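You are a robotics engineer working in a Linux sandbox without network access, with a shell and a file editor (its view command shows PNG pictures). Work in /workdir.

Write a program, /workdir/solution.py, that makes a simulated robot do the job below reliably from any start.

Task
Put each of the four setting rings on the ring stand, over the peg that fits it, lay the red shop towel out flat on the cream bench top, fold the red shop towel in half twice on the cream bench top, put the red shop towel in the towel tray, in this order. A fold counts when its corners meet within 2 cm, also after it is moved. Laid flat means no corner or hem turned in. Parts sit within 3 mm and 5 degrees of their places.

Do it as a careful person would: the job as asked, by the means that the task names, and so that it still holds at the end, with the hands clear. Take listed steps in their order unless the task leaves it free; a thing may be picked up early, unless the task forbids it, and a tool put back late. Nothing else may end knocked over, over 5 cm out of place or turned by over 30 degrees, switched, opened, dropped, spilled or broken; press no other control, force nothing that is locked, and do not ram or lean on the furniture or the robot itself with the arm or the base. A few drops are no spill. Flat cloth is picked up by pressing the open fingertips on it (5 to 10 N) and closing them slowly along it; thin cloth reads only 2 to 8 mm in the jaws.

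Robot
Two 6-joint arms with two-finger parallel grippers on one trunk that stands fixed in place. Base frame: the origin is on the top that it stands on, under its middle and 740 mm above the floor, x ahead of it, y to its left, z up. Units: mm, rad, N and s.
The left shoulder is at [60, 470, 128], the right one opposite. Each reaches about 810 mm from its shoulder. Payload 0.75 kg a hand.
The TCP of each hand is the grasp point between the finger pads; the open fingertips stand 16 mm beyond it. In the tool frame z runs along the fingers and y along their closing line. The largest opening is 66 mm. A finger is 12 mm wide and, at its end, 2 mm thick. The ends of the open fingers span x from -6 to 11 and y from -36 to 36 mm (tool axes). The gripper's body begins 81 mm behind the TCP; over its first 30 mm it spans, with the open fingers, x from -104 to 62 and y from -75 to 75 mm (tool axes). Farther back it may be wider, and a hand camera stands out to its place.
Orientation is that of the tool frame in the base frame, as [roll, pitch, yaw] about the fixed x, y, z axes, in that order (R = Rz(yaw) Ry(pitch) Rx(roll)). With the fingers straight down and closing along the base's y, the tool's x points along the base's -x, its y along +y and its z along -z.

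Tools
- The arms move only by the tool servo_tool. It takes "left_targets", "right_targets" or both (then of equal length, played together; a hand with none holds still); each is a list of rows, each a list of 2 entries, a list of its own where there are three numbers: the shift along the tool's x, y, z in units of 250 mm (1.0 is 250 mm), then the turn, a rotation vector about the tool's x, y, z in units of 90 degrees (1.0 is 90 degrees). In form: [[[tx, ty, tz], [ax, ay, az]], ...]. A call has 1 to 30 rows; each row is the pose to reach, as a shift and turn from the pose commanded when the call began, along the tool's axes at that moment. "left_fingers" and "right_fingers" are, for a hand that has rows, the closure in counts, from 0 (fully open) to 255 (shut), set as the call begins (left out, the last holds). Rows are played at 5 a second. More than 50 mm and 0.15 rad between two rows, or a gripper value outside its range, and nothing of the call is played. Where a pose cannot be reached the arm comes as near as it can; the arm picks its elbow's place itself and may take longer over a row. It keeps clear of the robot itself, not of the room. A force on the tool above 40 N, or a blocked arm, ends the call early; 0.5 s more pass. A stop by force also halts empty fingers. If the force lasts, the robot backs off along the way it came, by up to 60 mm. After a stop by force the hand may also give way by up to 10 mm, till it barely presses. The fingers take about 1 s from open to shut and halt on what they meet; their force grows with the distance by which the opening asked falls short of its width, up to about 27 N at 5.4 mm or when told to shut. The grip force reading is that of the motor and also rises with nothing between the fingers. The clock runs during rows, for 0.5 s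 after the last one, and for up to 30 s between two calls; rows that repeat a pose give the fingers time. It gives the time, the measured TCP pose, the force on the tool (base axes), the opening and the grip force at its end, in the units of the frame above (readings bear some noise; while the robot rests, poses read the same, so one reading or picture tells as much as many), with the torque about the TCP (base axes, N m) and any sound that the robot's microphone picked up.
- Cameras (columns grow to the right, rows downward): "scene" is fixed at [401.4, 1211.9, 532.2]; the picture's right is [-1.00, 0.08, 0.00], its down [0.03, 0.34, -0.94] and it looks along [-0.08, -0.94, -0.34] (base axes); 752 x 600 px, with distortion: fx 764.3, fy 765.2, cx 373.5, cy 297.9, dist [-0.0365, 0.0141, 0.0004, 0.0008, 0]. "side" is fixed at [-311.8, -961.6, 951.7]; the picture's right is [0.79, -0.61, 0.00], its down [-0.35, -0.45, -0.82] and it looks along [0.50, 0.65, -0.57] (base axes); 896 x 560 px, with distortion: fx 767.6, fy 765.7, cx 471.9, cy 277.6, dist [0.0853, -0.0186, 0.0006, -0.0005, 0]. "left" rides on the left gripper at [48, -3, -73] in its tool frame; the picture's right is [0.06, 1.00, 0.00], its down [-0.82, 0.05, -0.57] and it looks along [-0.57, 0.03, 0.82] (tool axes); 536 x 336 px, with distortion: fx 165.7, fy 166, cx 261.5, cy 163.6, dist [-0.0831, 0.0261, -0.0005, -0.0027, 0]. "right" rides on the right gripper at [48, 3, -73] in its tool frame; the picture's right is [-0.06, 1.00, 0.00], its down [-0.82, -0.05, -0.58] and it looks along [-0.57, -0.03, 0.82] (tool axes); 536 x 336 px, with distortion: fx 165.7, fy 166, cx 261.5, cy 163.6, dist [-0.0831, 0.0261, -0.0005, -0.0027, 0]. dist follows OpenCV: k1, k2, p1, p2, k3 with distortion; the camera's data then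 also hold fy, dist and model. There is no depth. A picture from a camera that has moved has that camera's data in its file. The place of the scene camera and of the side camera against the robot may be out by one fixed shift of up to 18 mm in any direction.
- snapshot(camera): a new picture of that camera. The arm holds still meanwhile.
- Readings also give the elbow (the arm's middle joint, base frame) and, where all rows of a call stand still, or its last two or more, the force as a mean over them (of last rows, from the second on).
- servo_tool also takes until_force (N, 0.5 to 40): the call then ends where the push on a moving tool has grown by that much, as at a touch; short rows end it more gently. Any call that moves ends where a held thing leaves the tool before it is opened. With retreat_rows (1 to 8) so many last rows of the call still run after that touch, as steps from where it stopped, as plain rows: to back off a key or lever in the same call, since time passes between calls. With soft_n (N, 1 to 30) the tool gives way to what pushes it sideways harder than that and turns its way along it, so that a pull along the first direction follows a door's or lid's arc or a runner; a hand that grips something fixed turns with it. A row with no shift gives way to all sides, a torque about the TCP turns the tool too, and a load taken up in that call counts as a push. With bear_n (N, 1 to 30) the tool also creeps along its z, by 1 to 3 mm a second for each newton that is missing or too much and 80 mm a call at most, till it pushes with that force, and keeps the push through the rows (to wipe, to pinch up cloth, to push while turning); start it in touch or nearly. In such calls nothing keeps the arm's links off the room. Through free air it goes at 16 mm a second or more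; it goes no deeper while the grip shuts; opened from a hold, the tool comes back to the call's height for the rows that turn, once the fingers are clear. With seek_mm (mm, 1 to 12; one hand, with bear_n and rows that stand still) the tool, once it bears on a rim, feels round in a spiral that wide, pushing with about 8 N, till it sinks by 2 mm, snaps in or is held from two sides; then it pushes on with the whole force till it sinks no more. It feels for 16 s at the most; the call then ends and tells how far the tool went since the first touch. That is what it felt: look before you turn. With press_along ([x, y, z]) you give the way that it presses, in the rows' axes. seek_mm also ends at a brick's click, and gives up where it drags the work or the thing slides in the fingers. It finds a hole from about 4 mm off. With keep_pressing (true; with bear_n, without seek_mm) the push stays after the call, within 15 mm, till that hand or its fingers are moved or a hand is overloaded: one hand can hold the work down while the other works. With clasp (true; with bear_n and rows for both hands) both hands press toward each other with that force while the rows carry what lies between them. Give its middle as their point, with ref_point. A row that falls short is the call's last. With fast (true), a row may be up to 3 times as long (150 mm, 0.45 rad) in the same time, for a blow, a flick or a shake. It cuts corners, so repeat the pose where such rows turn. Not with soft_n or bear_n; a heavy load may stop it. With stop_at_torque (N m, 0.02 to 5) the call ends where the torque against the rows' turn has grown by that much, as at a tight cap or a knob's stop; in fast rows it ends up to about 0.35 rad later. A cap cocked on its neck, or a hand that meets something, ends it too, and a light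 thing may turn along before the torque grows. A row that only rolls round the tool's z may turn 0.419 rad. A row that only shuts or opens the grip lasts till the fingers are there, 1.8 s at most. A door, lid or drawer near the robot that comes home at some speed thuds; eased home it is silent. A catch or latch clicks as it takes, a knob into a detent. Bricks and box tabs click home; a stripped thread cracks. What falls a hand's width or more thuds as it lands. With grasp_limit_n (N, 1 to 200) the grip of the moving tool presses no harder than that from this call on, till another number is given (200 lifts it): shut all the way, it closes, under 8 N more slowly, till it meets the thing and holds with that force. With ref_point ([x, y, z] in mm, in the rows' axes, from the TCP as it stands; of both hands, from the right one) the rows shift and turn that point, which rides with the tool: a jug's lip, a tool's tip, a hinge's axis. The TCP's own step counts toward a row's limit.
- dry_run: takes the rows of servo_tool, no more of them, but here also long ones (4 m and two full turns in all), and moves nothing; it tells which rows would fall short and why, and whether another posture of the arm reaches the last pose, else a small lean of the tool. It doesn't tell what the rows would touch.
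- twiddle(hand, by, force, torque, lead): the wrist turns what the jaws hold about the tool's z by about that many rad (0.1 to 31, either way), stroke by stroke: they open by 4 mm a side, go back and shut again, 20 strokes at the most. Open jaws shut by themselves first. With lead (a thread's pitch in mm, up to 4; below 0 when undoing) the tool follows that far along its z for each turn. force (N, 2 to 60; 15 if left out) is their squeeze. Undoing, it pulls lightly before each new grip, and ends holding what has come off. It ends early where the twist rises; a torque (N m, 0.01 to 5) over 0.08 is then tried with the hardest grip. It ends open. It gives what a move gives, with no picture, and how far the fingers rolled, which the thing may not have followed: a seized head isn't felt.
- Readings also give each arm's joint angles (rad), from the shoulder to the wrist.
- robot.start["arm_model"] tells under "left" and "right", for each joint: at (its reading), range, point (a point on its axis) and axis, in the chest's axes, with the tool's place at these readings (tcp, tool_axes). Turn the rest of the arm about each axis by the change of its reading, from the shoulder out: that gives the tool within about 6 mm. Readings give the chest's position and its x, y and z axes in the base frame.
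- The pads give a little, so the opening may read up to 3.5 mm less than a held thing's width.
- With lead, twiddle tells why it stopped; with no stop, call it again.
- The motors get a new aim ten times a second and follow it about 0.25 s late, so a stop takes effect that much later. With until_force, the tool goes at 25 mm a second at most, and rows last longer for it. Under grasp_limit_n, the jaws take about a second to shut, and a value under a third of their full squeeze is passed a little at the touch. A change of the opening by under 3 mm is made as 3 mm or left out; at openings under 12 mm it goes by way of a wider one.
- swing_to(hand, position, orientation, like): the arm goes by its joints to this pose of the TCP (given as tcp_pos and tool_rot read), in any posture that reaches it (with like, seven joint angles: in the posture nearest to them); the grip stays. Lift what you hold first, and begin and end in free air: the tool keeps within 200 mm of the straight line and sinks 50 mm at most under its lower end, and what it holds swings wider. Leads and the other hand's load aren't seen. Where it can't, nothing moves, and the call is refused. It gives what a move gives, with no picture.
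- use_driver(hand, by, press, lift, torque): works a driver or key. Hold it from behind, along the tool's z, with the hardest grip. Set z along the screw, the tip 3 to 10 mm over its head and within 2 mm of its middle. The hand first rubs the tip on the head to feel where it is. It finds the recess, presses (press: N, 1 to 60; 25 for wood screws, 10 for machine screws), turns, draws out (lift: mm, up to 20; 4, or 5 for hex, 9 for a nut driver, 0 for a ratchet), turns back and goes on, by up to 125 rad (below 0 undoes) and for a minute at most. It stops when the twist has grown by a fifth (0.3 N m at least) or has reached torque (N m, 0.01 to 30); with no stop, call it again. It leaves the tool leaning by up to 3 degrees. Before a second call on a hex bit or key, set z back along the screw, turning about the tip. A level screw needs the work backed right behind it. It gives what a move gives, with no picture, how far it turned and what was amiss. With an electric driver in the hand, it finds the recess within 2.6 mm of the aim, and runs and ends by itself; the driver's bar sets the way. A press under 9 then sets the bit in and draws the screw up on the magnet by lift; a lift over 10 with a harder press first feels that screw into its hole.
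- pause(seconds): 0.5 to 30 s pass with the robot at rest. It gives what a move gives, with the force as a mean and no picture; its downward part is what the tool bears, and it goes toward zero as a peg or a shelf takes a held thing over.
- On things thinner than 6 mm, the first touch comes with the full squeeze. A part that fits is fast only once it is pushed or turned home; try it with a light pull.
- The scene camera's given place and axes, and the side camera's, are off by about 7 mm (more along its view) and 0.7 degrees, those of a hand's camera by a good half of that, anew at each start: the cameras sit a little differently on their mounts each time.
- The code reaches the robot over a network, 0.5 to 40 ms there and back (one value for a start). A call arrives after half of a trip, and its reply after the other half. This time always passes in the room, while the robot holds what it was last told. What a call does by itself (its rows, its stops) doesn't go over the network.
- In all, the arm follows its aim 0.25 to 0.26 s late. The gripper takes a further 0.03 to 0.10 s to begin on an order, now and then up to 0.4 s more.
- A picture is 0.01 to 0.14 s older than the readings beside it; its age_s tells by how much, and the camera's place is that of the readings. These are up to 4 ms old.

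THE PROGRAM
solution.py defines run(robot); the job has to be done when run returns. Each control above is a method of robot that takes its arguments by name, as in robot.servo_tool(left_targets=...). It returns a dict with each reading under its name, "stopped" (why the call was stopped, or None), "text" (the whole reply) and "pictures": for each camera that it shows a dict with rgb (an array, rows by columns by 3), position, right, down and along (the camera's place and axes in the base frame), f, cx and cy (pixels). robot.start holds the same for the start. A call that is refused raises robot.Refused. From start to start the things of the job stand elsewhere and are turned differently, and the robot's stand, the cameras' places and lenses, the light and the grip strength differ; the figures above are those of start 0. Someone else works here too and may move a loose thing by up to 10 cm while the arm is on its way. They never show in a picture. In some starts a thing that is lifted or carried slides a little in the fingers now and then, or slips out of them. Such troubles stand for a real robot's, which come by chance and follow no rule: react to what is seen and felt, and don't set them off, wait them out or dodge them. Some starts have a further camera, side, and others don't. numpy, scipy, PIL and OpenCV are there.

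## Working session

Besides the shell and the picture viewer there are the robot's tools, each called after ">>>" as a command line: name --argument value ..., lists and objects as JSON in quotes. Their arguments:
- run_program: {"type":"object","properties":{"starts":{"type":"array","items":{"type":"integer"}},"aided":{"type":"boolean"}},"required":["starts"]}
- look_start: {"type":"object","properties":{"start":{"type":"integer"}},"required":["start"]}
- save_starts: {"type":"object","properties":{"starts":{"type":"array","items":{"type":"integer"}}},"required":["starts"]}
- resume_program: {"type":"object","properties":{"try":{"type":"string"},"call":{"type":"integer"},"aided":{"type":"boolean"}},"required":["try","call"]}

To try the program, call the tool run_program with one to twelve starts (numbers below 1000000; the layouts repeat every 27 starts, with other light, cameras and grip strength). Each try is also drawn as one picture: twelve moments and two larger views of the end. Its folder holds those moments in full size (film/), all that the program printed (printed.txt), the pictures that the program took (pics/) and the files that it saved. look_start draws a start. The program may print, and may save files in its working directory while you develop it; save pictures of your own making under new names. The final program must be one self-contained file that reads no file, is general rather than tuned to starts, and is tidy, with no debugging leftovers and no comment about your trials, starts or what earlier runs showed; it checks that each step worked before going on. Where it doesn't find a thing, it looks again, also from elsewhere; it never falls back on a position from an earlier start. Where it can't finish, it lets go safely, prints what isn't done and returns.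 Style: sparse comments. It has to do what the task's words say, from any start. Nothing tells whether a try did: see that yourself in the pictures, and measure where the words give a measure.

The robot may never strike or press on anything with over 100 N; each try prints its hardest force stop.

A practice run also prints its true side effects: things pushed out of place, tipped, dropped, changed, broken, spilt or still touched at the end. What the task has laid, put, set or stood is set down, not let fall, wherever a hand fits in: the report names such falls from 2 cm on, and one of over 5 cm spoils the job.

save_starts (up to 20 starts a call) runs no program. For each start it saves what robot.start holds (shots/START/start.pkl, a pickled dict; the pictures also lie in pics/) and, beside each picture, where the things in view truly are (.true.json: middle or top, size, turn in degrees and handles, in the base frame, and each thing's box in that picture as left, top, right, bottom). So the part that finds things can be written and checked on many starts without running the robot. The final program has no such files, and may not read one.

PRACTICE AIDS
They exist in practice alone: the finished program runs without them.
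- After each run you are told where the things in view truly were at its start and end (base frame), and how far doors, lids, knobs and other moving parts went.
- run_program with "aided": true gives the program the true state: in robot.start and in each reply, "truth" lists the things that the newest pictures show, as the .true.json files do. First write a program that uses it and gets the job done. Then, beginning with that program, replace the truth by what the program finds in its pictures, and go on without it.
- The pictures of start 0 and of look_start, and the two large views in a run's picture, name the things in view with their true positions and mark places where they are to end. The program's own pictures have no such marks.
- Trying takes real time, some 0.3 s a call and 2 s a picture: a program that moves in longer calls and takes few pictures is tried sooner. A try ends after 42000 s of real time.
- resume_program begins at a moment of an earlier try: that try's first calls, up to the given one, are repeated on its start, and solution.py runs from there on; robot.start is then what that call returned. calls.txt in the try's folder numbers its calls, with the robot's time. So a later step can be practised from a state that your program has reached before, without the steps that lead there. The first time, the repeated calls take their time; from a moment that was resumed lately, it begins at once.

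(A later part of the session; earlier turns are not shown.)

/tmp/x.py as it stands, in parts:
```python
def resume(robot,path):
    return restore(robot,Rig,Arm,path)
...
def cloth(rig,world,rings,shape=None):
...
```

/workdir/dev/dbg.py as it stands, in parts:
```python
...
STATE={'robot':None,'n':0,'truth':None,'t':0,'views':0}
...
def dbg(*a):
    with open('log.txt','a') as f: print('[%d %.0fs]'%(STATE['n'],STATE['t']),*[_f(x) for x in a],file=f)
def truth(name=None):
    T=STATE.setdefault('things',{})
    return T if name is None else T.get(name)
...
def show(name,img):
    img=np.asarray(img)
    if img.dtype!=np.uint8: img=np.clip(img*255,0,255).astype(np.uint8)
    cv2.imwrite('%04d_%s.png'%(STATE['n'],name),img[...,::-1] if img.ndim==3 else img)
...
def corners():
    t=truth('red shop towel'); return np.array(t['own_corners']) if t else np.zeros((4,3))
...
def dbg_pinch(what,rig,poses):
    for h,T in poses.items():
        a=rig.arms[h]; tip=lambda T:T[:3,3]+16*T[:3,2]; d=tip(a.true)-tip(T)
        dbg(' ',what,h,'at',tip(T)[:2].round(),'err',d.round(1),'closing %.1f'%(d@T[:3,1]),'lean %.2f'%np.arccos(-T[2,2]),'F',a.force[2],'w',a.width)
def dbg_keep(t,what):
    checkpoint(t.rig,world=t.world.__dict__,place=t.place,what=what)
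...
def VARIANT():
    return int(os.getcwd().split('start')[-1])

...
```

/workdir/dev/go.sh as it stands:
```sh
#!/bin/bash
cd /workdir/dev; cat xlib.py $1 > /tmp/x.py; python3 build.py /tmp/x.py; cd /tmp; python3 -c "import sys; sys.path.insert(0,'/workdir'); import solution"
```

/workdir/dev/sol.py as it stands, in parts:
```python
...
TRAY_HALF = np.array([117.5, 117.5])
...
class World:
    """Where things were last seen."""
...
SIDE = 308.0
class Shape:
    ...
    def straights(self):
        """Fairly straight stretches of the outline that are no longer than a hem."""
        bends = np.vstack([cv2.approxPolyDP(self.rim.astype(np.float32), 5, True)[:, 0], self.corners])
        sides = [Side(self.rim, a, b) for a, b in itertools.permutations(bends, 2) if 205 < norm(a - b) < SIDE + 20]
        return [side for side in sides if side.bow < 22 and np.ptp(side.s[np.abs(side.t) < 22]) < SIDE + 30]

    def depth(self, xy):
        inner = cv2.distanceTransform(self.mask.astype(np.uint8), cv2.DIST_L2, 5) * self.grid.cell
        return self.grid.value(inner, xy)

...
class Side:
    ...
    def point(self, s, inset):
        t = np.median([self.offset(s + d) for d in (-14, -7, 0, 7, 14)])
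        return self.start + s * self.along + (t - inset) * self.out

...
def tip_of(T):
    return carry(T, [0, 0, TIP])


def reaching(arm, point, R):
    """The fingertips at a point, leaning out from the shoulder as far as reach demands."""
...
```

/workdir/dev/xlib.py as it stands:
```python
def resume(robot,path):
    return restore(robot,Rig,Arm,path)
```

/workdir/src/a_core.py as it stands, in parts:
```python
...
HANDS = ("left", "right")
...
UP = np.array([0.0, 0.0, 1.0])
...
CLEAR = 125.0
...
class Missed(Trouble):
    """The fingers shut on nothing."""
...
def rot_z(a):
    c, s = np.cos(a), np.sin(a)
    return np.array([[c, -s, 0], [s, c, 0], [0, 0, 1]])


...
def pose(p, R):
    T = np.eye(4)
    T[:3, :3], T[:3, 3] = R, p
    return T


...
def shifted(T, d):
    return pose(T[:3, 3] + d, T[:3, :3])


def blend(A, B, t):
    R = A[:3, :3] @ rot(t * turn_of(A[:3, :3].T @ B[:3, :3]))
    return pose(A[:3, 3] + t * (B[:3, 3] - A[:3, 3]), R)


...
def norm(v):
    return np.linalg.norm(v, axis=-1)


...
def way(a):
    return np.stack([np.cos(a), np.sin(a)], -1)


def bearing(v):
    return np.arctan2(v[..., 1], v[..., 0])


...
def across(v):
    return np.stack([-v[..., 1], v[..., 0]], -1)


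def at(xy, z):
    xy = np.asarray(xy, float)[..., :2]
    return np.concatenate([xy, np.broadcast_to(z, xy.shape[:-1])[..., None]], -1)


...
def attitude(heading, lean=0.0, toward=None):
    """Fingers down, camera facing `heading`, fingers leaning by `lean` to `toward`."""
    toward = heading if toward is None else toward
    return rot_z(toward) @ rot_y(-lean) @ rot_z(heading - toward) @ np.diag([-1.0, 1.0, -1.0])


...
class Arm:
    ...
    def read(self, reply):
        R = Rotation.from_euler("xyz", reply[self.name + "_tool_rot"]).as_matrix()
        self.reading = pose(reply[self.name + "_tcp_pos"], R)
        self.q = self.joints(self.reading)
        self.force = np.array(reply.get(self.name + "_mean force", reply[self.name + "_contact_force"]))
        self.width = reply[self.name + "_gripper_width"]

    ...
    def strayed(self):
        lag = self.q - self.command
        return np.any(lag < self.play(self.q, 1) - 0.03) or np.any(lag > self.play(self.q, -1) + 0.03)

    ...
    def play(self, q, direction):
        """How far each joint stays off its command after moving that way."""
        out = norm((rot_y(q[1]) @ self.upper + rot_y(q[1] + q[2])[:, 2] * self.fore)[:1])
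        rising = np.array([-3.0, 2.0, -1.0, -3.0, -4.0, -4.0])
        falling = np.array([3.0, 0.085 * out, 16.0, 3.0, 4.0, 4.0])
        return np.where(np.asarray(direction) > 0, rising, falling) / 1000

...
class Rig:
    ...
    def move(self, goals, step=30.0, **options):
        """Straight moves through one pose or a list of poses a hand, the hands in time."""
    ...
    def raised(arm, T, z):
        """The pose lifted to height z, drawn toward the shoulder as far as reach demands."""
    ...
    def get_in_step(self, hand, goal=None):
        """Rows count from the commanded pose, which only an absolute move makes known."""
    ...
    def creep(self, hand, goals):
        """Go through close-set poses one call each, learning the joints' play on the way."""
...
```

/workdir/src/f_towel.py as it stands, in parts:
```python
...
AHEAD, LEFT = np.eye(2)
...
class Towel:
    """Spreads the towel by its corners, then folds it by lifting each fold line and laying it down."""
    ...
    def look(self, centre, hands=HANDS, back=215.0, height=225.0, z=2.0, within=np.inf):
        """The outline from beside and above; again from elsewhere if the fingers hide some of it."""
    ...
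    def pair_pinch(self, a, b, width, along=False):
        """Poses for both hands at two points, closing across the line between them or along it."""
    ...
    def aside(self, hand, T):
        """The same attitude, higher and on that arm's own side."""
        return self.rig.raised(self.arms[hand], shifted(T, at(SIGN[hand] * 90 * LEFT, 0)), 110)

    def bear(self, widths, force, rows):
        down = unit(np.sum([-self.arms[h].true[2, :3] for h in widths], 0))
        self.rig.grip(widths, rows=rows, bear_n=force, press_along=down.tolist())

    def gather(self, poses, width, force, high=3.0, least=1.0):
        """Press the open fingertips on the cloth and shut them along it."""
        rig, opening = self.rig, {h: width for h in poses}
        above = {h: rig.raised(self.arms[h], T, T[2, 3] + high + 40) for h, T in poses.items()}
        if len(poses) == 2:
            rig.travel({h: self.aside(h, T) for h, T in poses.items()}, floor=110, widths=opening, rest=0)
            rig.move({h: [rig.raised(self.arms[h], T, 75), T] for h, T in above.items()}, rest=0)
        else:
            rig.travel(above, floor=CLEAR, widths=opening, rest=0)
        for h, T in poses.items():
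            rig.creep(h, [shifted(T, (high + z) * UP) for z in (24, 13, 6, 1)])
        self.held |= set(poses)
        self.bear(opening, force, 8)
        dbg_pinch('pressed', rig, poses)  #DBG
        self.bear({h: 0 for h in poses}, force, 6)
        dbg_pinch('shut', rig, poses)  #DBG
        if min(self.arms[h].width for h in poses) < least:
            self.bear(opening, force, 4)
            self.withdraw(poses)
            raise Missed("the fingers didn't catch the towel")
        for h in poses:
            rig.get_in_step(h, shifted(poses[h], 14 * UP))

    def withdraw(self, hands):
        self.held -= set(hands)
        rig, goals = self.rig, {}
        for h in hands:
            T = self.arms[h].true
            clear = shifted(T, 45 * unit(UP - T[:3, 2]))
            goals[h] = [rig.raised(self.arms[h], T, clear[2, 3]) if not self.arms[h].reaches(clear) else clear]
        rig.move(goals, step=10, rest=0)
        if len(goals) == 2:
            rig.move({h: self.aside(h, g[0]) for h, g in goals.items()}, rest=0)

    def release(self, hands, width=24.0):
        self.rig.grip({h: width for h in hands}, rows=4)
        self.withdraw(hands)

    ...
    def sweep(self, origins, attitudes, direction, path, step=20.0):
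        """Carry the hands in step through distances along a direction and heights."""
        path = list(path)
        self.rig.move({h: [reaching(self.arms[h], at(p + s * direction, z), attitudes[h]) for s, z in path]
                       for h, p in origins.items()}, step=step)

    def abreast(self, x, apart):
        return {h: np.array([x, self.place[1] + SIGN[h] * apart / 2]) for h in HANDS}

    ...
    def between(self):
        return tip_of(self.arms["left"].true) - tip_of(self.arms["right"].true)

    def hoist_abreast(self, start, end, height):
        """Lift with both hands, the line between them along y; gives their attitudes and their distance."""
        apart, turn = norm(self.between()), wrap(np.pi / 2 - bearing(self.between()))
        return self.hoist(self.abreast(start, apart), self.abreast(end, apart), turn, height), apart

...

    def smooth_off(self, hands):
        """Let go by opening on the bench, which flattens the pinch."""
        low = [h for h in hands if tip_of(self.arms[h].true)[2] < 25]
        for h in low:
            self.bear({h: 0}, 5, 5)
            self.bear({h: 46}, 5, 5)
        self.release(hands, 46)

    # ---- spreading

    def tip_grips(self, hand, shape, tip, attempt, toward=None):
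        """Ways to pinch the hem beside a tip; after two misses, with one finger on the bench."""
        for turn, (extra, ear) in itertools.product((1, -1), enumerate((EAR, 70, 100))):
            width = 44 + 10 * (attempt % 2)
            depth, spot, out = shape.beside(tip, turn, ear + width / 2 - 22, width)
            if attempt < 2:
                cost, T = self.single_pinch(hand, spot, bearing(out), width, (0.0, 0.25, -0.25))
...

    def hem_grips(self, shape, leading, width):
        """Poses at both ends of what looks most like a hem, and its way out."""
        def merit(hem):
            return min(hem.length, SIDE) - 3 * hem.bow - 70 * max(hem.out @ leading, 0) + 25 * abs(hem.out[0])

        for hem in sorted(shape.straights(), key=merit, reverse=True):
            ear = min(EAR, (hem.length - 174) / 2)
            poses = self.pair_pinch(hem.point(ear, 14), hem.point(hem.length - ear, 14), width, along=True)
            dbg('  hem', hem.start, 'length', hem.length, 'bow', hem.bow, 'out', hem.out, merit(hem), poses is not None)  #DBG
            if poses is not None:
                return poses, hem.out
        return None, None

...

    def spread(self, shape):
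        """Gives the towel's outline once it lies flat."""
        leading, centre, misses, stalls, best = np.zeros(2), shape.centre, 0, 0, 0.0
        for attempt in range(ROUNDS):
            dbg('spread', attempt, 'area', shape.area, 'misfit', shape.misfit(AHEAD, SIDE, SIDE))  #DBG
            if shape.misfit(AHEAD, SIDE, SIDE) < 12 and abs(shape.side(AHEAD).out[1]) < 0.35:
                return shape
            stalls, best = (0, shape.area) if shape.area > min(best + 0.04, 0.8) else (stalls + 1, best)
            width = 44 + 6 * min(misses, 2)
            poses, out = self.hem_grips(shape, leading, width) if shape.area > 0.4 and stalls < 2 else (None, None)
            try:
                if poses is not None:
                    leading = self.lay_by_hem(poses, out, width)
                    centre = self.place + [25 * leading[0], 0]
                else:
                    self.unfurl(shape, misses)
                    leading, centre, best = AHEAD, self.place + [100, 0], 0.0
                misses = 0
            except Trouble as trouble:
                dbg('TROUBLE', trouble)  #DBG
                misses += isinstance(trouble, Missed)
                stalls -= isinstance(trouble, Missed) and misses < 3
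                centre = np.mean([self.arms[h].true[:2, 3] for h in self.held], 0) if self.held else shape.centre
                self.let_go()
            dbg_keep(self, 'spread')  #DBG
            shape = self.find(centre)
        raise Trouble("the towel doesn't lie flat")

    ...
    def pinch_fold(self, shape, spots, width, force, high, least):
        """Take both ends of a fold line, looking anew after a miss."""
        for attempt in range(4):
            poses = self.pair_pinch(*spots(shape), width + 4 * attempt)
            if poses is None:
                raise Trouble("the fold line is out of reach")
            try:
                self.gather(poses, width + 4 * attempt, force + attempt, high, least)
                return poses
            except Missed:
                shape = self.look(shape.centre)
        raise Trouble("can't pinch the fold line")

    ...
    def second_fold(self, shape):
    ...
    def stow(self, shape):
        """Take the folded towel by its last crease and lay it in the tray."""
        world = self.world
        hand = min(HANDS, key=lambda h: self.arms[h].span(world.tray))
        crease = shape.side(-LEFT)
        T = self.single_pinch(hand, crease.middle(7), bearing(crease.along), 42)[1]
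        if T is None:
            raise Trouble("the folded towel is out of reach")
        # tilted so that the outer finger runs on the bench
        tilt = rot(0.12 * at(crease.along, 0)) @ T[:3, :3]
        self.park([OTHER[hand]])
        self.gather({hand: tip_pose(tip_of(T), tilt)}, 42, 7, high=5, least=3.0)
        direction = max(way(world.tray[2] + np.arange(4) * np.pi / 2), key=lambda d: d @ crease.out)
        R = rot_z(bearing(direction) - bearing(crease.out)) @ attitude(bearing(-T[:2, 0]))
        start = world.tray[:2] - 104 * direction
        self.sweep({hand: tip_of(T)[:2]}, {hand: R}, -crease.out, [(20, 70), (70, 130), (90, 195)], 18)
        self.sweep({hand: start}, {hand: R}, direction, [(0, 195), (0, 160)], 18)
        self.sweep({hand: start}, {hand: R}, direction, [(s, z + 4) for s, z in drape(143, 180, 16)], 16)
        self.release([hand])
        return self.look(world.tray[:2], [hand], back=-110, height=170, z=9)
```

View /tmp/m.png

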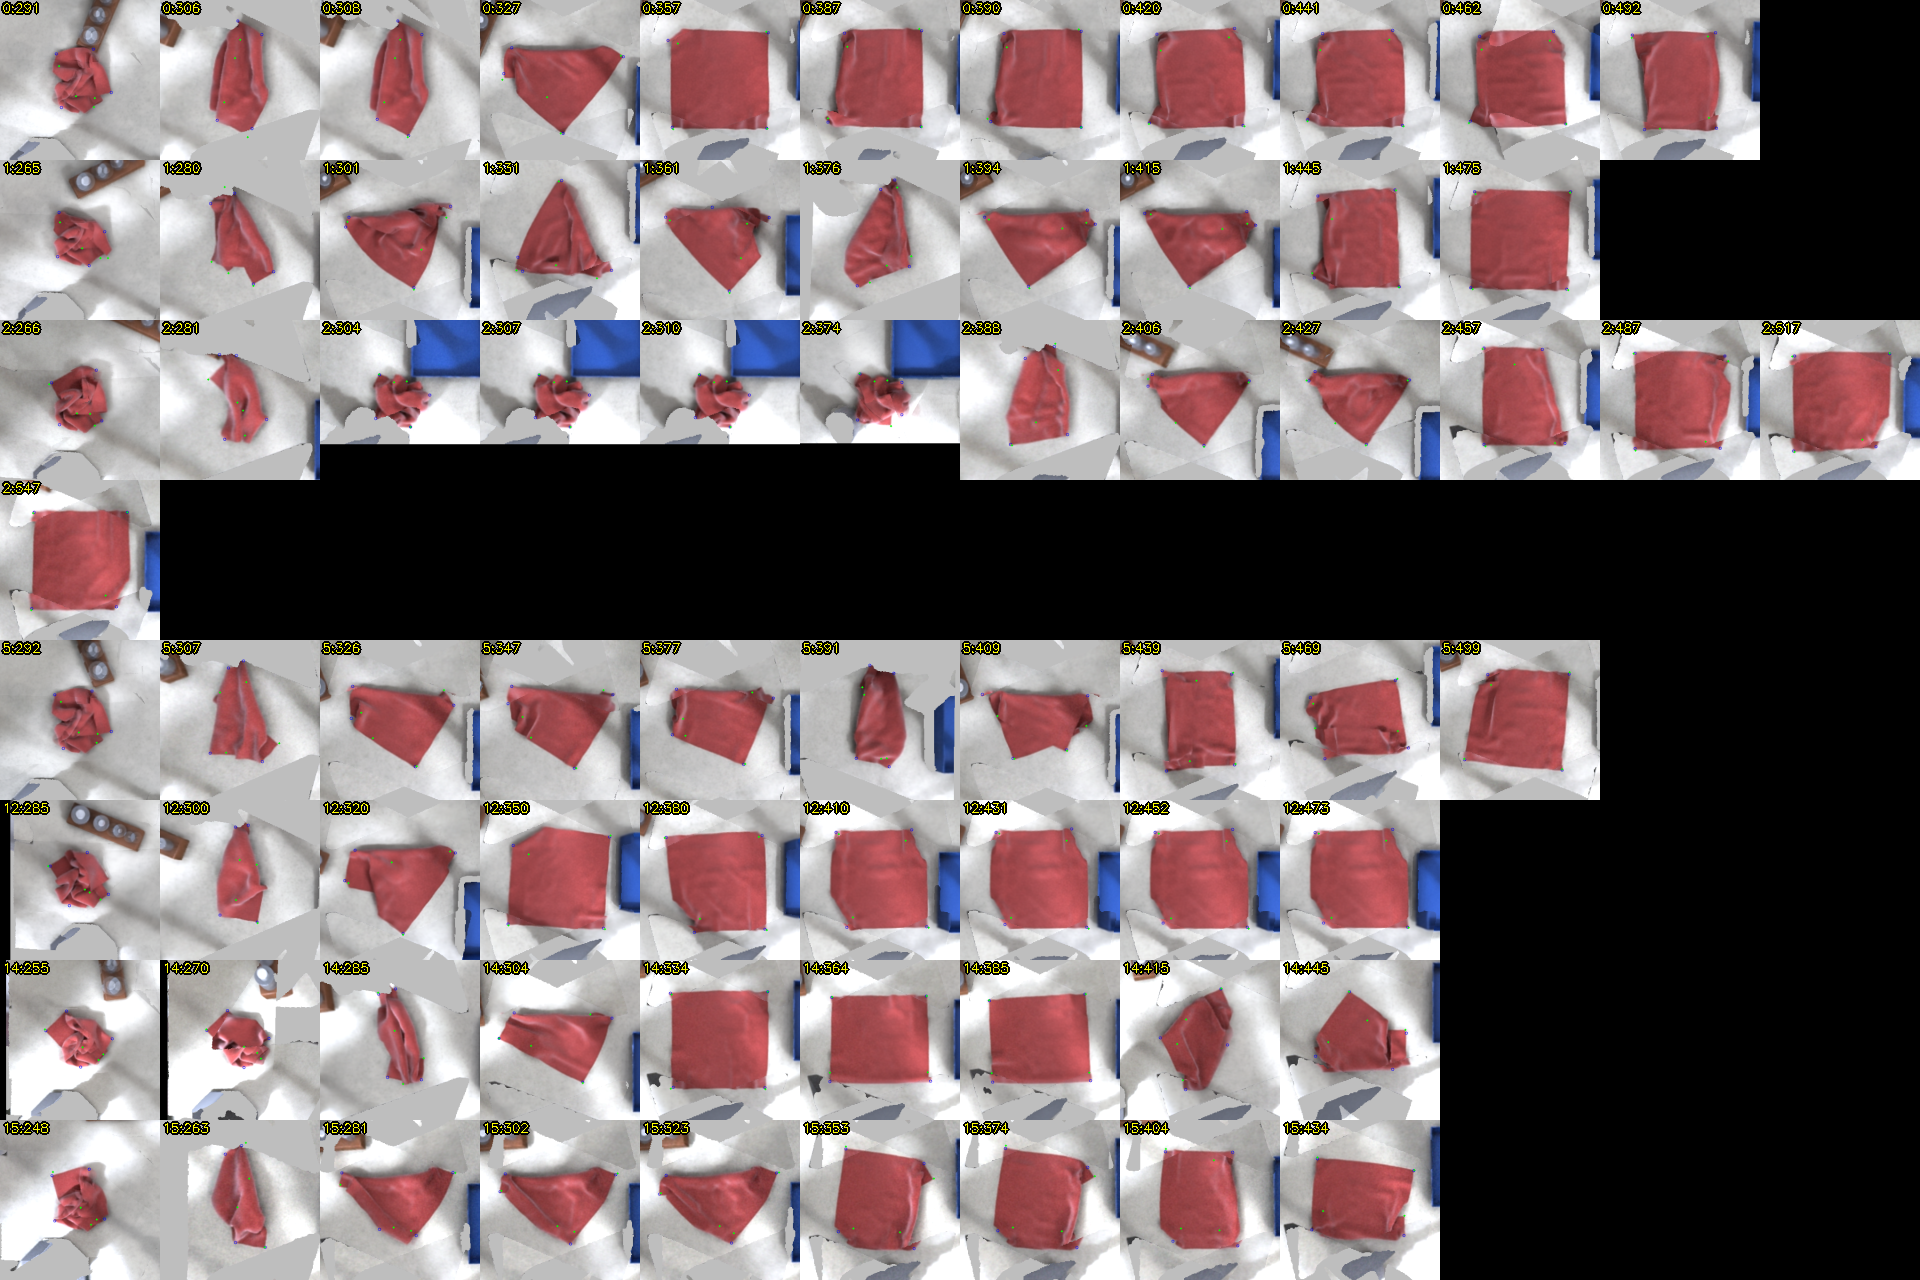

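```bash
cd /workdir && for f in dev/x_c{4,5,6,8,9,10,11}.py dev/x_f{1,3,5,6}.py; do echo "#### $f"; cut -c1-210 $f; done | head -150
```

```text
#### dev/x_c4.py
def run(robot):
    rig,_=restore(robot,Rig,Arm,'009_start10/ck_100'); L=rig.arms['left']; Rr=rig.arms['right']
    t0=time.time(); o=Rr.outward([300,0])
    hd=bearing(-Rr.true[:2,0]); dbg(hd,o)
    rig.move({'right':[pose([280,0,250],attitude(hd,0.3,o)),pose([270,130,400],attitude(hd,0.8,o))]}); rig.pause(); snap('scene'); tw()
    rig.move({'right':[pose([260,100,330],attitude(hd,0.6,o)),pose([260,0,200],attitude(hd,0.3,o)),pose([290,-100,90],attitude(hd,0,o)),pose([380,-170,40],attitude(hd,0,o))]})
    rig.grip({'right':40}); rig.move({'right':shifted(Rr.true,[0,0,100])})
    topview(rig,'right',[290,0],'laid'); snap('scene'); dbg('real',time.time()-t0); checkpoint(rig)
#### dev/x_c5.py
def run(robot):
    rig,_=restore(robot,Rig,Arm,'010_start10/ck_113'); L=rig.arms['left']; Rr=rig.arms['right']
    t0=time.time(); C=tw(); a,b=C[3,:2],C[1,:2]; u=unit(a-b)
    P={'left':a-u*18+[-8,0],'right':b+u*22+[-8,0]}
    hd={'left':bearing(-u),'right':bearing(u)}
    pinch2(rig,P,hd)
    head={'left':-np.pi/2,'right':np.pi/2}
    two(rig,[(330,0,100,310),(250,0,290,330)],head); snap('scene'); tw()
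    for d in (350,370,385,400):
        two(rig,[(250,0,290,d)],head,step=8,rest=3)
        for h in HANDS: tell(rig,h,'stretch %d'%d)
        if abs(L.force[1])>12: break
    snap('scene','side'); tw(); checkpoint(rig); d-=8
    two(rig,[(120,0,260,d),(140,0,190,d),(260,0,70,d),(400,0,30,d),(430,0,10,d)],head); snap('scene')
    rig.grip({h:30 for h in HANDS}); rig.move({h:shifted(rig.arms[h].true,[0,0,100]) for h in HANDS})
    rig.travel({'left':rest_pose(L)})
    topview(rig,'right',[300,0],'laid'); snap('scene'); dbg('real',time.time()-t0); checkpoint(rig)
#### dev/x_c6.py
def run(robot):
    rig,_=restore(robot,Rig,Arm,'011_start10/ck_139'); L=rig.arms['left']; Rr=rig.arms['right']
    t0=time.time(); C=tw(); a,b=C[3,:2],C[0,:2]; u=unit(a-b); n=np.array([u[1],-u[0]])
    P={'left':a-u*14+n*5,'right':b+u*14+n*10}
    hd={'left':bearing(-u),'right':bearing(u)}
    pinch2(rig,P,hd); rig.look('right')
    head={'left':-np.pi/2,'right':np.pi/2}
    two(rig,[(330,60,100,240),(250,10,330,250)],head); snap('scene'); tw()
    for d in (262,272,282,292):
        two(rig,[(250,10,330,d)],head,step=8,rest=3)
        for h in HANDS: tell(rig,h,'stretch %d'%d)
        if abs(L.force[1])+abs(Rr.force[1])>20: break
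    snap('scene'); rig.look('right'); tw(); checkpoint(rig); d=270
    two(rig,[(420,10,330,d),(400,10,270,d),(300,10,130,d),(180,10,40,d),(130,10,12,d)],head); snap('scene'); rig.look('right'); tw();  checkpoint(rig)
    rig.grip({h:40 for h in HANDS}); rig.look('right'); rig.move({h:shifted(rig.arms[h].true,[0,0,100]) for h in HANDS}); rig.look('right')
    rig.travel({'left':rest_pose(L)})
    topview(rig,'right',[280,0],'laid'); snap('scene'); dbg('real',time.time()-t0); checkpoint(rig)
#### dev/x_c8.py
def run(robot):
    rig,_=restore(robot,Rig,Arm,'013_start10/ck_181'); L=rig.arms['left']; Rr=rig.arms['right']
    snap('side'); C=tw()[:,:2]+[-1.5,1]
    def site(i,j,t,inner,opening,mode,name,h='left'):
        snap('side'); C=tw()[:,:2]+[-1.5,1]; a=rig.arms[h]
        u=unit(C[j]-C[i]); n=np.array([-u[1],u[0]]); n*=np.sign(n@(C.mean(0)-C[i]))
        e=C[i]+u*t; p=e+n*(inner-opening/2); hd=near_heading(a,p,bearing(u))
        pinch(rig,h,p,hd,opening); R=attitude(hd)
        tip=lambda q,z: pose(at(q,z+TIP),R)
        rig.move({h:tip(p,30)},step=10); v=rig.look(h); tell(rig,h,name); show(name+'a',cv2.resize(v.rgb[60:200,191:331],None,fx=3,fy=3,interpolation=cv2.INTER_CUBIC))
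        rig.move({h:tip(p,6)},step=10)
        if mode=='press':
            rig.grip({h:0},rows=4,bear_n=5); rig.grip({h:opening+4},rows=6,bear_n=5); a.forget_command()
        else: rig.grip({h:30})
        rig.move({h:tip(p,50)},step=15,widths=None); rig.grip({h:66}); v=rig.look(h); show(name+'b',cv2.resize(v.rgb[30:170,191:331],None,fx=3,fy=3,interpolation=cv2.INTER_CUBIC)); snap('side'); tw()
    site(2,1,60,8,24,'open','v1'); site(2,1,140,14,30,'open','v2'); site(2,3,70,20,36,'open','v3'); site(2,3,170,36,30,'press','v4')
    snap('scene')
#### dev/x_c9.py
def run(robot):
    rig,_=restore(robot,Rig,Arm,'013_start10/ck_181'); L=rig.arms['left']; Rr=rig.arms['right']
    def trial(st,hd,opening,force,tilt,h='left',**kw):
        snap('side'); C=np.array(towel()['own_corners'])[:,:2]+[-1.5,1]; a=rig.arms[h]
        s,t=st; p=(C[0]*(1-s)+C[1]*s)*(1-t)+(C[3]*(1-s)+C[2]*s)*t
        R=attitude(hd)@rot([np.radians(tilt),0,0]); tip=lambda z: pose(at(p,z)-R[:,2]*TIP,R)
        rig.travel({h:tip(40)},floor=70,widths={h:opening}); rig.move({h:tip(6)},step=15); t0=np.degrees(a.true[2,1])
        rig.grip({h:opening},rows=5,bear_n=force); t1=np.degrees(a.true[2,1]); z1=a.true[2,3]; tq=np.array(STATE['last'][h+'_ft_torque'])@a.true[:3,0]; s0=STATE['t']
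        rig.grip({h:0},rows=5,bear_n=force,**kw); w=a.width; dt=STATE['t']-s0; ff=STATE['last'][h+'_finger_force']; t2=np.degrees(a.true[2,1]); a.forget_command()
        rig.move({h:tip(20)},step=10); w2=a.width; snap('side'); C2=np.array(towel()['own_corners'])[:,:2]+[-1.5,1]
        mv=(C2-C).mean(0)@a.true[:2,1]
        rig.move({h:tip(6)},step=10)
        if w2>0.6: rig.grip({h:0},rows=4,bear_n=force); rig.grip({h:opening},rows=6,bear_n=force); a.forget_command()
        rig.move({h:tip(40)},step=15); snap('side')
        dbg('op',opening,'F',force,'tilt',tilt,'|',t0,t1,t2,'z',z1,'tq',tq,'| w',w,w2,'dt',dt,'ff',ff,'moved',mv,'open',towel()['lies_open'],towel()['top_z'])
    spots=[(s,t) for s in (.25,.5,.75) for t in (.8,.55,.3)]
    k=0
    for opening,force in ((30,7),(60,7),(40,14)):
        for tilt in (-2,0,2):
            trial(spots[k],0.0 if k%2 else -1.2,opening,force,tilt); k+=1
    snap('scene')
#### dev/x_c10.py
def run(robot):
    rig,_=restore(robot,Rig,Arm,'013_start10/ck_181'); L=rig.arms['left']; Rr=rig.arms['right']
    def trial(i,j,t,opening,outside,tilt,force=7,h='left',**kw):
        snap('side'); C=np.array(towel()['own_corners'])[:,:2]+[-1.5,1]; a=rig.arms[h]
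        u=unit(C[j]-C[i]); n=np.array([-u[1],u[0]]); n*=np.sign(n@(C.mean(0)-C[i]))
        e=C[i]+u*t; p=e+n*(opening/2-outside); hd=near_heading(a,p,bearing(u))
        R=attitude(hd,np.radians(tilt),bearing(n)); tip=lambda z: pose(at(p,z)-R[:,2]*TIP,R); sg=np.sign(R[:2,1]@n)
        rig.travel({h:tip(40)},floor=70,widths={h:opening}); rig.move({h:tip(6)},step=15)
        rig.grip({h:opening},rows=5,bear_n=force); t1=np.degrees(a.true[2,1])*sg; z1=a.true[2,3]; s0=STATE['t']; off=(a.true[:2,3]+TIP*a.true[:2,2]-p)@n
        rig.grip({h:0},rows=5,bear_n=force,**kw); w=a.width; dt=STATE['t']-s0; ff=STATE['last'][h+'_finger_force']; a.forget_command()
        rig.move({h:tip(20)},step=10,widths={h:0}); w2=a.width; f2=STATE['last'][h+'_finger_force']; v=rig.look(h);  C2=np.array(towel()['own_corners'])[:,:2]+[-1.5,1]
        mv=(C2-C).mean(0)@n
        p=p-n*(opening/2-outside); rig.move({h:tip(8)},step=10); rig.grip({h:30})
        rig.move({h:tip(30)},step=15); v2=rig.look(h); snap('side')
        show('t',np.vstack([x.rgb[60:190,191:331] for x in (v,v2)]))
        dbg('op',opening,'out',outside,'tilt',tilt,'|',t1,'off',off,'z',z1,'| w',w,w2,'dt',dt,'ff',ff,f2,'moved',mv,'open',towel()['lies_open'],towel()['top_z'])
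    trial(2,1,14,40,6,0); trial(2,1,90,40,6,2); trial(2,1,170,40,6,4); trial(2,3,80,40,6,7); trial(2,3,150,30,6,2); trial(2,3,220,30,6,5)
    rig.travel({'left':rest_pose(L)},floor=100)
    trial(1,0,70,50,10,2,h='right'); trial(1,0,150,50,10,4,h='right'); trial(1,0,220,34,6,3,force=4,h='right'); trial(1,2,70,34,6,3,force=12,h='right')
#### dev/x_c11.py
def run(robot):
    rig,_=restore(robot,Rig,Arm,'013_start10/ck_181'); L=rig.arms['left']; Rr=rig.arms['right']
    def trial(i,j,t,opening,outside,tilt,force=7,h='left',**kw):
        C=np.array(towel()['own_corners'])[:,:2]+[-1.5,1]; a=rig.arms[h]
        u=unit(C[j]-C[i]); n=np.array([-u[1],u[0]]); n*=np.sign(n@(C.mean(0)-C[i]))
        e=C[i]+u*t; p=e+n*(opening/2-outside); hd=near_heading(a,p,bearing(u))
        R=attitude(hd,np.radians(tilt),bearing(n)); tip=lambda z: pose(at(p,z)-R[:,2]*TIP,R); sg=np.sign(R[:2,1]@n)
        low=lambda: a.true[2,3]+TIP*a.true[2,2]-abs(a.true[2,1])*a.width/2
        rig.travel({h:tip(30)},floor=50,widths={h:opening}); rig.move({h:tip(6)},step=15); rec=[]
        for k in range(2):
            s0=STATE['t']; rig.grip({h:opening},rows=5,bear_n=force); rec+=[low(),STATE['last'][h+'_contact_force'][2],STATE['t']-s0]
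        v0=rig.look(h); t1=np.degrees(a.true[2,1])*sg; s0=STATE['t']
        rig.grip({h:0},rows=5,bear_n=force,**kw); w=a.width; dt=STATE['t']-s0; ff=STATE['last'][h+'_finger_force']; rec+=[low(),a.force[2]]
        v=rig.look(h);  C2=np.array(towel()['own_corners'])[:,:2]+[-1.5,1]; mv=(C2-C).mean(0)@n
        T0=a.tool(a.command); z0=a.reading[2,3]
        rig.send({h:[a.joints(shifted(T0,[0,0,8*k])) for k in (1,2,3,3)]},grasp_limit_n=200,widths={h:0}); w2=a.width; f2=STATE['last'][h+'_finger_force']
        sink=z0-(a.tool(a.q-a.play(a.q,a.q-a.joints(T0)*0-a.joints(shifted(a.reading,[0,0,-20]))))[2,3]-24)
        a.command=a.joints(shifted(a.tool(a.command),[0,0,z0-sink-T0[2,3]]))
        p=p-n*(opening/2-outside); rig.move({h:tip(8)},step=10); rig.grip({h:30})
        rig.move({h:tip(30)},step=15); snap('side')
        show('t',np.vstack([x.rgb[90:170,206:316] for x in (v0,v)]))
        dbg(t,'tilt',t1,np.array(rec),'| w',w,w2,'dt',dt,'ff',ff,f2,'moved',mv,'sink',sink,'open',towel()['lies_open'],towel()['top_z'])
    snap('side')
    for t in (50,84,118,152,186): trial(2,1,t,40,6,3)
    for t in (50,84,118,152,186): trial(2,3,t,40,6,3,grasp_limit_n=5)
#### dev/x_f1.py
def run(robot):
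    rig,_=resume(robot,'013_start10/ck_181'); A=rig.arms
    snap('side'); C=tw()[:,:2]+[-1.5,1]; INNER=17; BACK=0.65
    src={'left':C[3],'right':C[0]}; dst={'left':C[2],'right':C[1]}; u=np.array([1.0,0]); side={'left':np.array([0,-1.0]),'right':np.array([0,1.0])}
    S={h:(src[h]+side[h]*9,u,INNER,10) for h in HANDS}
    M,H=pinch3(rig,S); pics(rig,'a'); tw()
    for h in HANDS: rig.get_in_step(h,tip_pose(A[h],at(M[h]+u*4,15),H[h]))
    def arc(ts):
        G={h:[] for h in HANDS}
        for t in ts:
            for h in HANDS:
                a,b=M[h],dst[h]+side[h]*9-u*(INNER+3); r=norm(b-a)/2
                G[h].append(tip_lean(A[h],at(a+(b-a)*(1-np.cos(np.pi*t))/2,6+0.78*r*np.sin(np.pi*t)),H[h],BACK*min(1,max(0,2*t-0.5)),np.pi))
        return G
    rig.move(arc([0.15,0.26,0.37,0.48,0.6]),step=20); snap('scene'); C=tw()[:,:2]+[-1.5,1]; dst={'left':C[2],'right':C[1]}; pics(rig,'b')
    rig.move(arc([0.7,0.8,0.9,0.95]),step=16); rig.move(arc([1.0]),step=6); snap('scene'); meet(); checkpoint(rig)
    rig.grip({h:16 for h in HANDS}); snap('side'); meet(); rig.move({h:[shifted(A[h].true,[25,0,8]),shifted(A[h].true,[40,0,50])] for h in HANDS},step=10); pics(rig,'c')
    rig.travel({h:A[h].rest for h in HANDS},floor=CLEAR); snap('scene'); meet(); checkpoint(rig)
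```

```bash
cd /workdir && ls runs | tr '\n' ' '; grep -h "shut" runs/039_start{0,12,14}/log.txt | cut -c1-140 | head -40
```

```text
003_start0 004_start0 004_start18 004_start2 004_start7 005_start0 005_start1 005_start10 005_start15 005_start2 005_start3 005_start4 005_start5 005_start6 005_start7 005_start8 005_start9 006_start0 007_start10 008_start10 009_start10 010_start10 011_start10 012_start10 013_start10 014_start10 015_start10 016_start10 017_start10 018_start10 019_start0 019_start21 019_start9 020_start0 020_start14 020_start21 020_start3 020_start7 020_start9 021_start0 021_start12 021_start14 021_start15 021_start2 021_start21 021_start3 021_start5 021_start7 021_start9 022_start10 023_start10 024_start10 025_start10 026_start10 027_start10 028_start10 029_start10 030_start10 031_start10 032_start10 033_start10 034_start21 035_start21 036_start1 036_start10 036_start13 036_start14 036_start16 036_start18 036_start22 036_start3 036_start4 036_start7 037_start4 038_start3 039_start0 039_start1 039_start12 039_start13 039_start14 039_start15 039_start16 039_start18 039_start19 039_start2 039_start22 039_start5 [299 444s]   shut left at [451. 371.] err [1.1 0.9 1.9] closing 0.6 lean 0.00 F 9.53 w 2.90
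[315 479s]   shut right at [223.  44.] err [0.7 4.5 2. ] closing 1.5 lean 0.00 F 9.43 w 2.90
[339 529s]   shut left at [268.   5.] err [ 6.5 -6.   0.9] closing -8.8 lean 0.00 F 9.40 w 2.40
[339 529s]   shut right at [ 436. -131.] err [-4.7  8.8  0.6] closing 9.2 lean 0.00 F 9.73 w 5.80
[369 584s]   shut left at [408. 109.] err [-2.8 -6.7  1.4] closing -6.8 lean 0.00 F 9.53 w 3.10
[369 584s]   shut right at [401. -69.] err [-2.9  8.6  0.8] closing 8.5 lean 0.00 F 9.24 w 2.40
[402 643s]   shut left at [199. -85.] err [ 8.9 -3.9  0.4] closing -8.9 lean 0.20 F 9.63 w 5.70
[402 643s]   shut right at [410. -84.] err [-3.6  5.2  0.7] closing 3.6 lean 0.00 F 9.67 w 2.40
[432 700s]   shut left at [397. 124.] err [ 0.8 -0.9  1.5] closing -0.9 lean 0.00 F 9.34 w 4.20
[432 700s]   shut right at [406. -49.] err [1.6 0.7 1.6] closing 0.7 lean 0.00 F 9.94 w 0.00
[453 733s]   shut left at [ 162. -100.] err [11.4 -2.4  0.5] closing 11.4 lean 0.10 F 12.71 w 3.40
[453 733s]   shut right at [336. -95.] err [-4.6  2.7  1.1] closing 4.5 lean 0.00 F 9.21 w 6.30
[474 766s]   shut left at [ 156. -105.] err [ 8.5 -1.6  0.7] closing 8.4 lean 0.10 F 9.46 w 2.70
[474 766s]   shut right at [329. -97.] err [-2.5  2.2  0.9] closing 2.4 lean 0.00 F 9.31 w 2.90
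[293 443s]   shut left at [378. 521.] err [ 1.1 -0.4  5.6] closing -1.1 lean 0.00 F 8.84 w 1.80
[307 478s]   shut right at [259.  61.] err [0.  3.2 2.3] closing 0.6 lean 0.00 F 9.62 w 4.30
[332 531s]   shut left at [263.  18.] err [ 3.9 -2.5 -0. ] closing -4.7 lean 0.00 F 9.98 w 2.90
[332 531s]   shut right at [438. -97.] err [-0.9  3.1  2.1] closing 2.4 lean 0.00 F 9.74 w 2.70
[362 589s]   shut left at [148. -90.] err [ 8.9 -3.8 -0.6] closing -9.2 lean 0.20 F 9.94 w 3.90
[362 589s]   shut right at [ 339. -103.] err [-1.   3.7  1.5] closing 1.3 lean 0.00 F 9.89 w 2.90
[392 646s]   shut left at [394. 177.] err [ 0.4 -6.9  2.1] closing -6.9 lean 0.00 F 9.97 w 2.70
[392 646s]   shut right at [405. -17.] err [-3.4  6.4  1.4] closing 6.6 lean 0.00 F 10.19 w 4.80
[422 703s]   shut left at [165.  95.] err [ 1.  -1.9  0.4] closing -1.9 lean 0.00 F 10.00 w 0.10
[422 703s]   shut right at [171. -79.] err [0.4 1.2 1.8] closing 1.2 lean 0.00 F 10.04 w 2.40
[443 738s]   shut left at [166.  95.] err [-0.7 -1.5  0.3] closing -1.5 lean 0.00 F 9.92 w 0.00
[443 738s]   shut right at [167. -79.] err [1.4 0.9 2. ] closing 0.8 lean 0.00 F 9.67 w 3.10
[464 774s]   shut left at [164.  90.] err [ 0.5 -1.6  0.8] closing -1.6 lean 0.00 F 9.57 w 0.00
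[464 774s]   shut right at [165. -84.] err [1.9 3.7 2. ] closing 3.7 lean 0.00 F 9.62 w 2.90
[263 377s]   shut left at [381. 478.] err [0.4 0.6 3.4] closing 0.1 lean 0.00 F 11.05 w 0.00
[278 407s]   shut left at [383. 476.] err [-1.1 -0.3  3.6] closing 0.6 lean 0.00 F 9.22 w 3.40
[292 439s]   shut right at [262.  10.] err [-0.4  2.7  2.2] closing 2.2 lean 0.00 F 10.32 w 3.10
[316 489s]   shut left at [414. 173.] err [-0.3 -3.8  2.1] closing -3.5 lean 0.00 F 11.95 w 3.70
[316 489s]   shut right at [315.  -7.] err [2.8 5.3 1.2] closing 6.0 lean 0.00 F 8.79 w 2.00
[346 544s]   shut left at [403. 141.] err [-0.8 -7.   2.2] closing -7.0 lean 0.00 F 9.15 w 3.70
[346 544s]   shut right at [405. -73.] err [-2.5  8.   2.2] closing 8.0 lean 0.00 F 9.84 w 4.10
[376 599s]   shut left at [198. 144.] err [-0.7  0.   2.5] closing 0.1 lean 0.00 F 9.71 w 6.10
[376 599s]   shut right at [200. -80.] err [0.2 1.6 1.7] closing 1.6 lean 0.00 F 10.00 w 0.00
[397 633s]   shut left at [195. 142.] err [ 0.3 -1.1  2.3] closing -1.1 lean 0.00 F 10.46 w 4.10
[397 633s]   shut right at [198. -73.] err [1.6 1.8 1.6] closing 1.8 lean 0.00 F 9.83 w 1.40
[427 690s]   shut left at [156.  98.] err [-1.1 -2.6  1.8] closing 0.3 lean 0.00 F 9.97 w 3.10
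```

```bash
cd /workdir && cp -r src /tmp/src_039 && python3 - <<'E'
import re
p='src/a_core.py'; s=open(p).read()
s=s.replace("self.play(self.q, 1) - 0.03) or np.any(lag > self.play(self.q, -1) + 0.03)","self.play(self.q, 1) - 0.06) or np.any(lag > self.play(self.q, -1) + 0.06)")
open(p,'w').write(s)
p='src/f_towel.py'; s=open(p).read()
a=s.index("    def gather(self"); b=s.index("    def withdraw(self")
s=s[:a]+'''    def touch_down(self, poses, opening, force, high, tolerance):
        """Press the open fingertips on the cloth; again, aiming off, if they land beside their places."""
        rig, aims = self.rig, dict(poses)
        for attempt in range(4):
            for h, T in aims.items():
                rig.creep(h, [shifted(T, (high + z) * UP) for z in (24, 13, 6, 1)])
            self.bear(opening, force, 8)
            dbg_pinch('pressed', rig, poses)  #DBG
            errors = {h: (tip_of(self.arms[h].true) - tip_of(T)) * [1, 1, 0] for h, T in poses.items()}
            if attempt == 3 or max(abs(errors[h] @ T[:3, 1]) for h, T in poses.items()) < tolerance + 0.4 * attempt:
                return
            for h in poses:
                aims[h] = shifted(aims[h], -0.85 * errors[h])
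                rig.get_in_step(h, shifted(aims[h], (high + 40) * UP))

    def gather(self, poses, width, force, high=3.0, least=1.5, tolerance=np.inf):
        """Press the open fingertips on the cloth and shut them along it."""
        rig, opening = self.rig, {h: width for h in poses}
        above = {h: rig.raised(self.arms[h], T, T[2, 3] + high + 40) for h, T in poses.items()}
        if len(poses) == 2:
            rig.travel({h: self.aside(h, T) for h, T in poses.items()}, floor=110, widths=opening, rest=0)
            rig.move({h: [rig.raised(self.arms[h], T, 75), T] for h, T in above.items()}, rest=0)
        else:
            rig.travel(above, floor=CLEAR, widths=opening, rest=0)
        self.held |= set(poses)
        self.touch_down(poses, opening, force, high, tolerance)
        self.bear({h: 0 for h in poses}, force, 6)
        dbg_pinch('shut', rig, poses)  #DBG
        if min(self.arms[h].width for h in poses) < least:
            self.bear(opening, force, 4)
            self.withdraw(poses)
            raise Missed("the fingers didn't catch the towel")
        for h in poses:
            rig.get_in_step(h, shifted(poses[h], 14 * UP))

'''+s[b:]
a=s.index("    def hem_grips(self"); b=s.index("    def spread(self")
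s=s[:a]+'''    def hem_spots(self, shape, hem, inset, width):
        """Spots for the two hands inside a hem, as near its ends as all fingertips stay on the cloth."""
        s = np.arange(-10, hem.length + 10, 3.0)
        spots = np.array([hem.point(np.clip(k, 20, hem.length - 20), inset) + (k - np.clip(k, 20, hem.length - 20)) * hem.along
                          for k in s])
        spots = spots[np.minimum(*[shape.depth(spots + d * width / 2 * hem.out) for d in (1, -1)]) > 12]
        return spots[[0, -1]] if len(spots) and norm(spots[0] - spots[-1]) > 150 else None

    def hem_grips(self, shape, leading, width, inset):
        """Poses at both ends of what looks most like a hem, and its way out."""
        def merit(hem):
            return min(hem.length, SIDE) - 3 * hem.bow - 70 * max(hem.out @ leading, 0) + 15 * hem.out[0]

        for hem in sorted(shape.straights(), key=merit, reverse=True):
            spots = self.hem_spots(shape, hem, inset, width)
            poses = None if spots is None else self.pair_pinch(*spots, width)
            dbg('  hem', hem.start, 'length', hem.length, 'bow', hem.bow, 'out', hem.out, merit(hem), poses is not None)  #DBG
            if poses is not None:
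                return poses, hem.out
        return None, None

    def lay_by_hem(self, poses, out, width, inset):
        """Lift the towel by one hem and draw it out with that hem first; gives the way it went."""
        self.gather(poses, width, 8)
        direction = AHEAD * np.sign(across(out) @ self.between()[:2])
        start, end = (90.0, 480.0) if direction[0] > 0 else (505.0, 150.0)
        length, travel = SIDE - inset - width / 2 + 10, abs(end - start)
        attitudes, apart = self.hoist_abreast(start, end, length + 45)
        dbg_snap('hang3')  #DBG
        path = [(5, length + 10), (50, length - 20), (110, length - 55), (travel - 8, 30), (travel, 9)]
        self.sweep(self.abreast(start, apart), attitudes, direction, path)
        dbg_snap('laid3')  #DBG
        self.smooth_off(HANDS, width, direction)
        return direction

'''+s[b:]
a=s.index("    def smooth_off(self"); b=s.index("    # ---- spreading")
s=s[:a]+'''    def smooth_off(self, hands, width, direction):
        """Let go by opening on the bench, which flattens the pinch, and draw the slack out."""
        for h in hands:
            if tip_of(self.arms[h].true)[2] < 25:
                self.bear({h: 0}, 5, 5)
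                self.bear({h: width + 2}, 5, 5)
        self.release(hands, width + 2)

'''+s[b:]
s=s.replace("self.gather(poses, width + 4 * attempt, force + attempt, high, least)","self.gather(poses, width + 4 * attempt, force + attempt, high, least, 1.8)")
a=s.index("        direction = max(way(world.tray[2]")
s=s[:a]+'''        direction = max(way(world.tray[2] + np.arange(4) * np.pi / 2), key=lambda d: d @ crease.out)
        R = rot_z(bearing(direction) - bearing(crease.out)) @ attitude(bearing(-T[:2, 0]))
        arm, first = self.arms[hand], tip_of(T)[:2]
        rim = world.tray[:2] - (TRAY_HALF[0] + 25) * direction
        self.rig.move({hand: [reaching(arm, at(first + t * (rim - first), z), blend(T, pose(0, R), t)[:3, :3])
                              for t, z in ((0.2, 45), (0.6, 68), (1, 75))]}, step=14)
        dbg_snap('rim')  #DBG
        self.sweep({hand: world.tray[:2]}, {hand: R}, direction, [(-20, 75), (30, 50), (76, 20)], 14)
        dbg_snap('in')  #DBG
        self.release([hand])
        return self.look(world.tray[:2] + [0, 20], [hand], back=-20, height=190, z=9)
'''
open(p,'w').write(s)
E
cat >> dev/dbg.py <<'E'
def dbg_snap(what,cam='scene'):
    r=STATE['robot'].snapshot(camera=cam); p=r['pictures'][cam]
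    im=p['rgb'][30:430,176:576] if cam=='scene' else p['rgb'][60:460,300:700]
    show(what,np.ascontiguousarray(im)); dbg('  '+what,corners().astype(int).tolist())
def MINE():
    return os.getcwd().split('/')[-1]
E
cat > dev/x_e1.py <<'E'
def stage(T,what,shape):
    C=corners(); D=norm(C[:,None]-C[None]); D2=norm(C[:,None,:2]-C[None,:,:2])
    dbg('STAGE',what,C.astype(int).tolist(),'nearest',np.sort(D,1)[:,1].round(),'max3 %.0f max2 %.0f'%(D.max(),D2.max()),'open',truth('red shop towel').get('lies_open')); dbg_keep(T,what)
def load(robot,RUN):
    rig,x=resume(robot,RUN); world=World(rig.arms); world.__dict__.update(x['world'])
    return Towel(rig,world,x['place'])
def run(robot):
    import traceback
    dbg('begin',time.strftime('%H:%M:%S'),os.getcwd())
    try: run0(robot)
    except Exception: dbg('CRASH',traceback.format_exc()); print('crash')
def run0(robot):
    if VARIANT()==18:
        T=load(robot,'039_start18/ck_394'); shape=T.look(np.array([266.,35]))
        for inset in (45,36,45):
            poses,out=T.hem_grips(shape,np.zeros(2),44,inset)
            try: d=T.lay_by_hem(poses,out,44,inset); shape=T.look(T.place+[100 if d[0]>0 else -25,0])
            except Missed: shape=T.look(shape.centre)
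            stage(T,'laid',shape)
    else:
        T=load(robot,'039_start22/ck_354'); shape=T.look(np.array([305.,35]))
        shape=T.second_fold(shape); stage(T,'fold2',shape)
        shape=T.stow(shape); stage(T,'tray',shape)
E
dev/go.sh x_e1.py
```

```text
(no output)
```

>>> resume_program --try "039_start18" --call 394 --aided true

```text
start 18: the program ran to its end; ended at 746 s after 79 calls; force stops 0; side effects: shop towel is still touched; picture: runs/040_start18/film.png
truly, at the start (base frame, mm): ring stand middle [573.0, 352.0, 21.0], turned 25.0 degrees; tiny setting ring middle [565.0, -458.0, 8.0], turned 111.0 degrees; small setting ring middle [625.0, -298.0, 8.0], turned -117.0 degrees; middle setting ring middle [292.0, -130.0, 8.0], turned 80.0 degrees; large setting ring middle [575.0, 195.0, 8.0], turned 143.0 degrees; red shop towel middle [279.0, 414.0, 19.0], its own corners [[271.0, 399.0, 1.0], [239.0, 345.0, 12.0], [203.0, 372.0, 10.0], [316.0, 544.0, 1.0]], 22% lying open; cream bench top top [335.0, 30.0, 0.0], turned -90.0 degrees; towel tray top [320.0, -320.0, 4.0], turned -90.0 degrees; towel tray middle [320.0, -320.0, 15.0], turned -90.0 degrees
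truly, at the end (base frame, mm): ring stand middle [577.0, 351.0, 21.0], turned 25.0 degrees; tiny setting ring middle [494.0, 312.0, 28.0], turned -145.0 degrees; small setting ring middle [540.0, 334.0, 28.0], turned -30.0 degrees; middle setting ring middle [593.0, 359.0, 28.0], turned 143.0 degrees; large setting ring middle [653.0, 387.0, 28.0], turned -153.0 degrees; red shop towel middle [395.0, 49.0, 4.0], its own corners [[294.0, 233.0, 3.0], [225.0, -74.0, 1.0], [466.0, -120.0, 1.0], [472.0, 151.0, 1.0]], 77% lying open; cream bench top top [335.0, 30.0, 0.0], turned -90.0 degrees; towel tray top [320.0, -320.0, 4.0], turned -90.0 degrees; towel tray middle [320.0, -320.0, 15.0], turned -90.0 degrees
crash
```

>>> resume_program --try "039_start22" --call 354 --aided true

```text
start 22: the program ran to its end; ended at 688 s after 89 calls; force stops 0; side effects: none; picture: runs/041_start22/film.png
truly, at the start (base frame, mm): ring stand middle [526.0, 300.0, 21.0], turned -2.0 degrees; tiny setting ring middle [491.0, -150.0, 8.0], turned 160.0 degrees; small setting ring middle [490.0, 10.0, 8.0], turned 19.0 degrees; middle setting ring middle [600.0, -405.0, 8.0], turned 69.0 degrees; large setting ring middle [342.0, -21.0, 8.0], turned -117.0 degrees; red shop towel middle [278.0, 352.0, 21.0], its own corners [[262.0, 347.0, 1.0], [256.0, 238.0, 1.0], [205.0, 307.0, 15.0], [350.0, 415.0, 1.0]], 22% lying open; cream bench top top [335.0, 30.0, 0.0], turned -90.0 degrees; towel tray top [320.0, -320.0, 4.0], turned -90.0 degrees; towel tray middle [320.0, -320.0, 15.0], turned -90.0 degrees
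truly, at the end (base frame, mm): ring stand middle [527.0, 299.0, 21.0], turned -2.0 degrees; tiny setting ring middle [435.0, 302.0, 28.0], turned -114.0 degrees; small setting ring middle [487.0, 300.0, 28.0], turned 63.0 degrees; middle setting ring middle [545.0, 299.0, 28.0], turned 175.0 degrees; large setting ring middle [611.0, 296.0, 28.0], turned -74.0 degrees; red shop towel middle [323.0, -14.0, 6.0], its own corners [[247.0, 50.0, 8.0], [220.0, 23.0, 1.0], [266.0, 84.0, 3.0], [291.0, 86.0, 15.0]], 31% lying open; cream bench top top [335.0, 30.0, 0.0], turned -90.0 degrees; towel tray top [320.0, -320.0, 4.0], turned -90.0 degrees; towel tray middle [320.0, -320.0, 15.0], turned -90.0 degrees
crash
```

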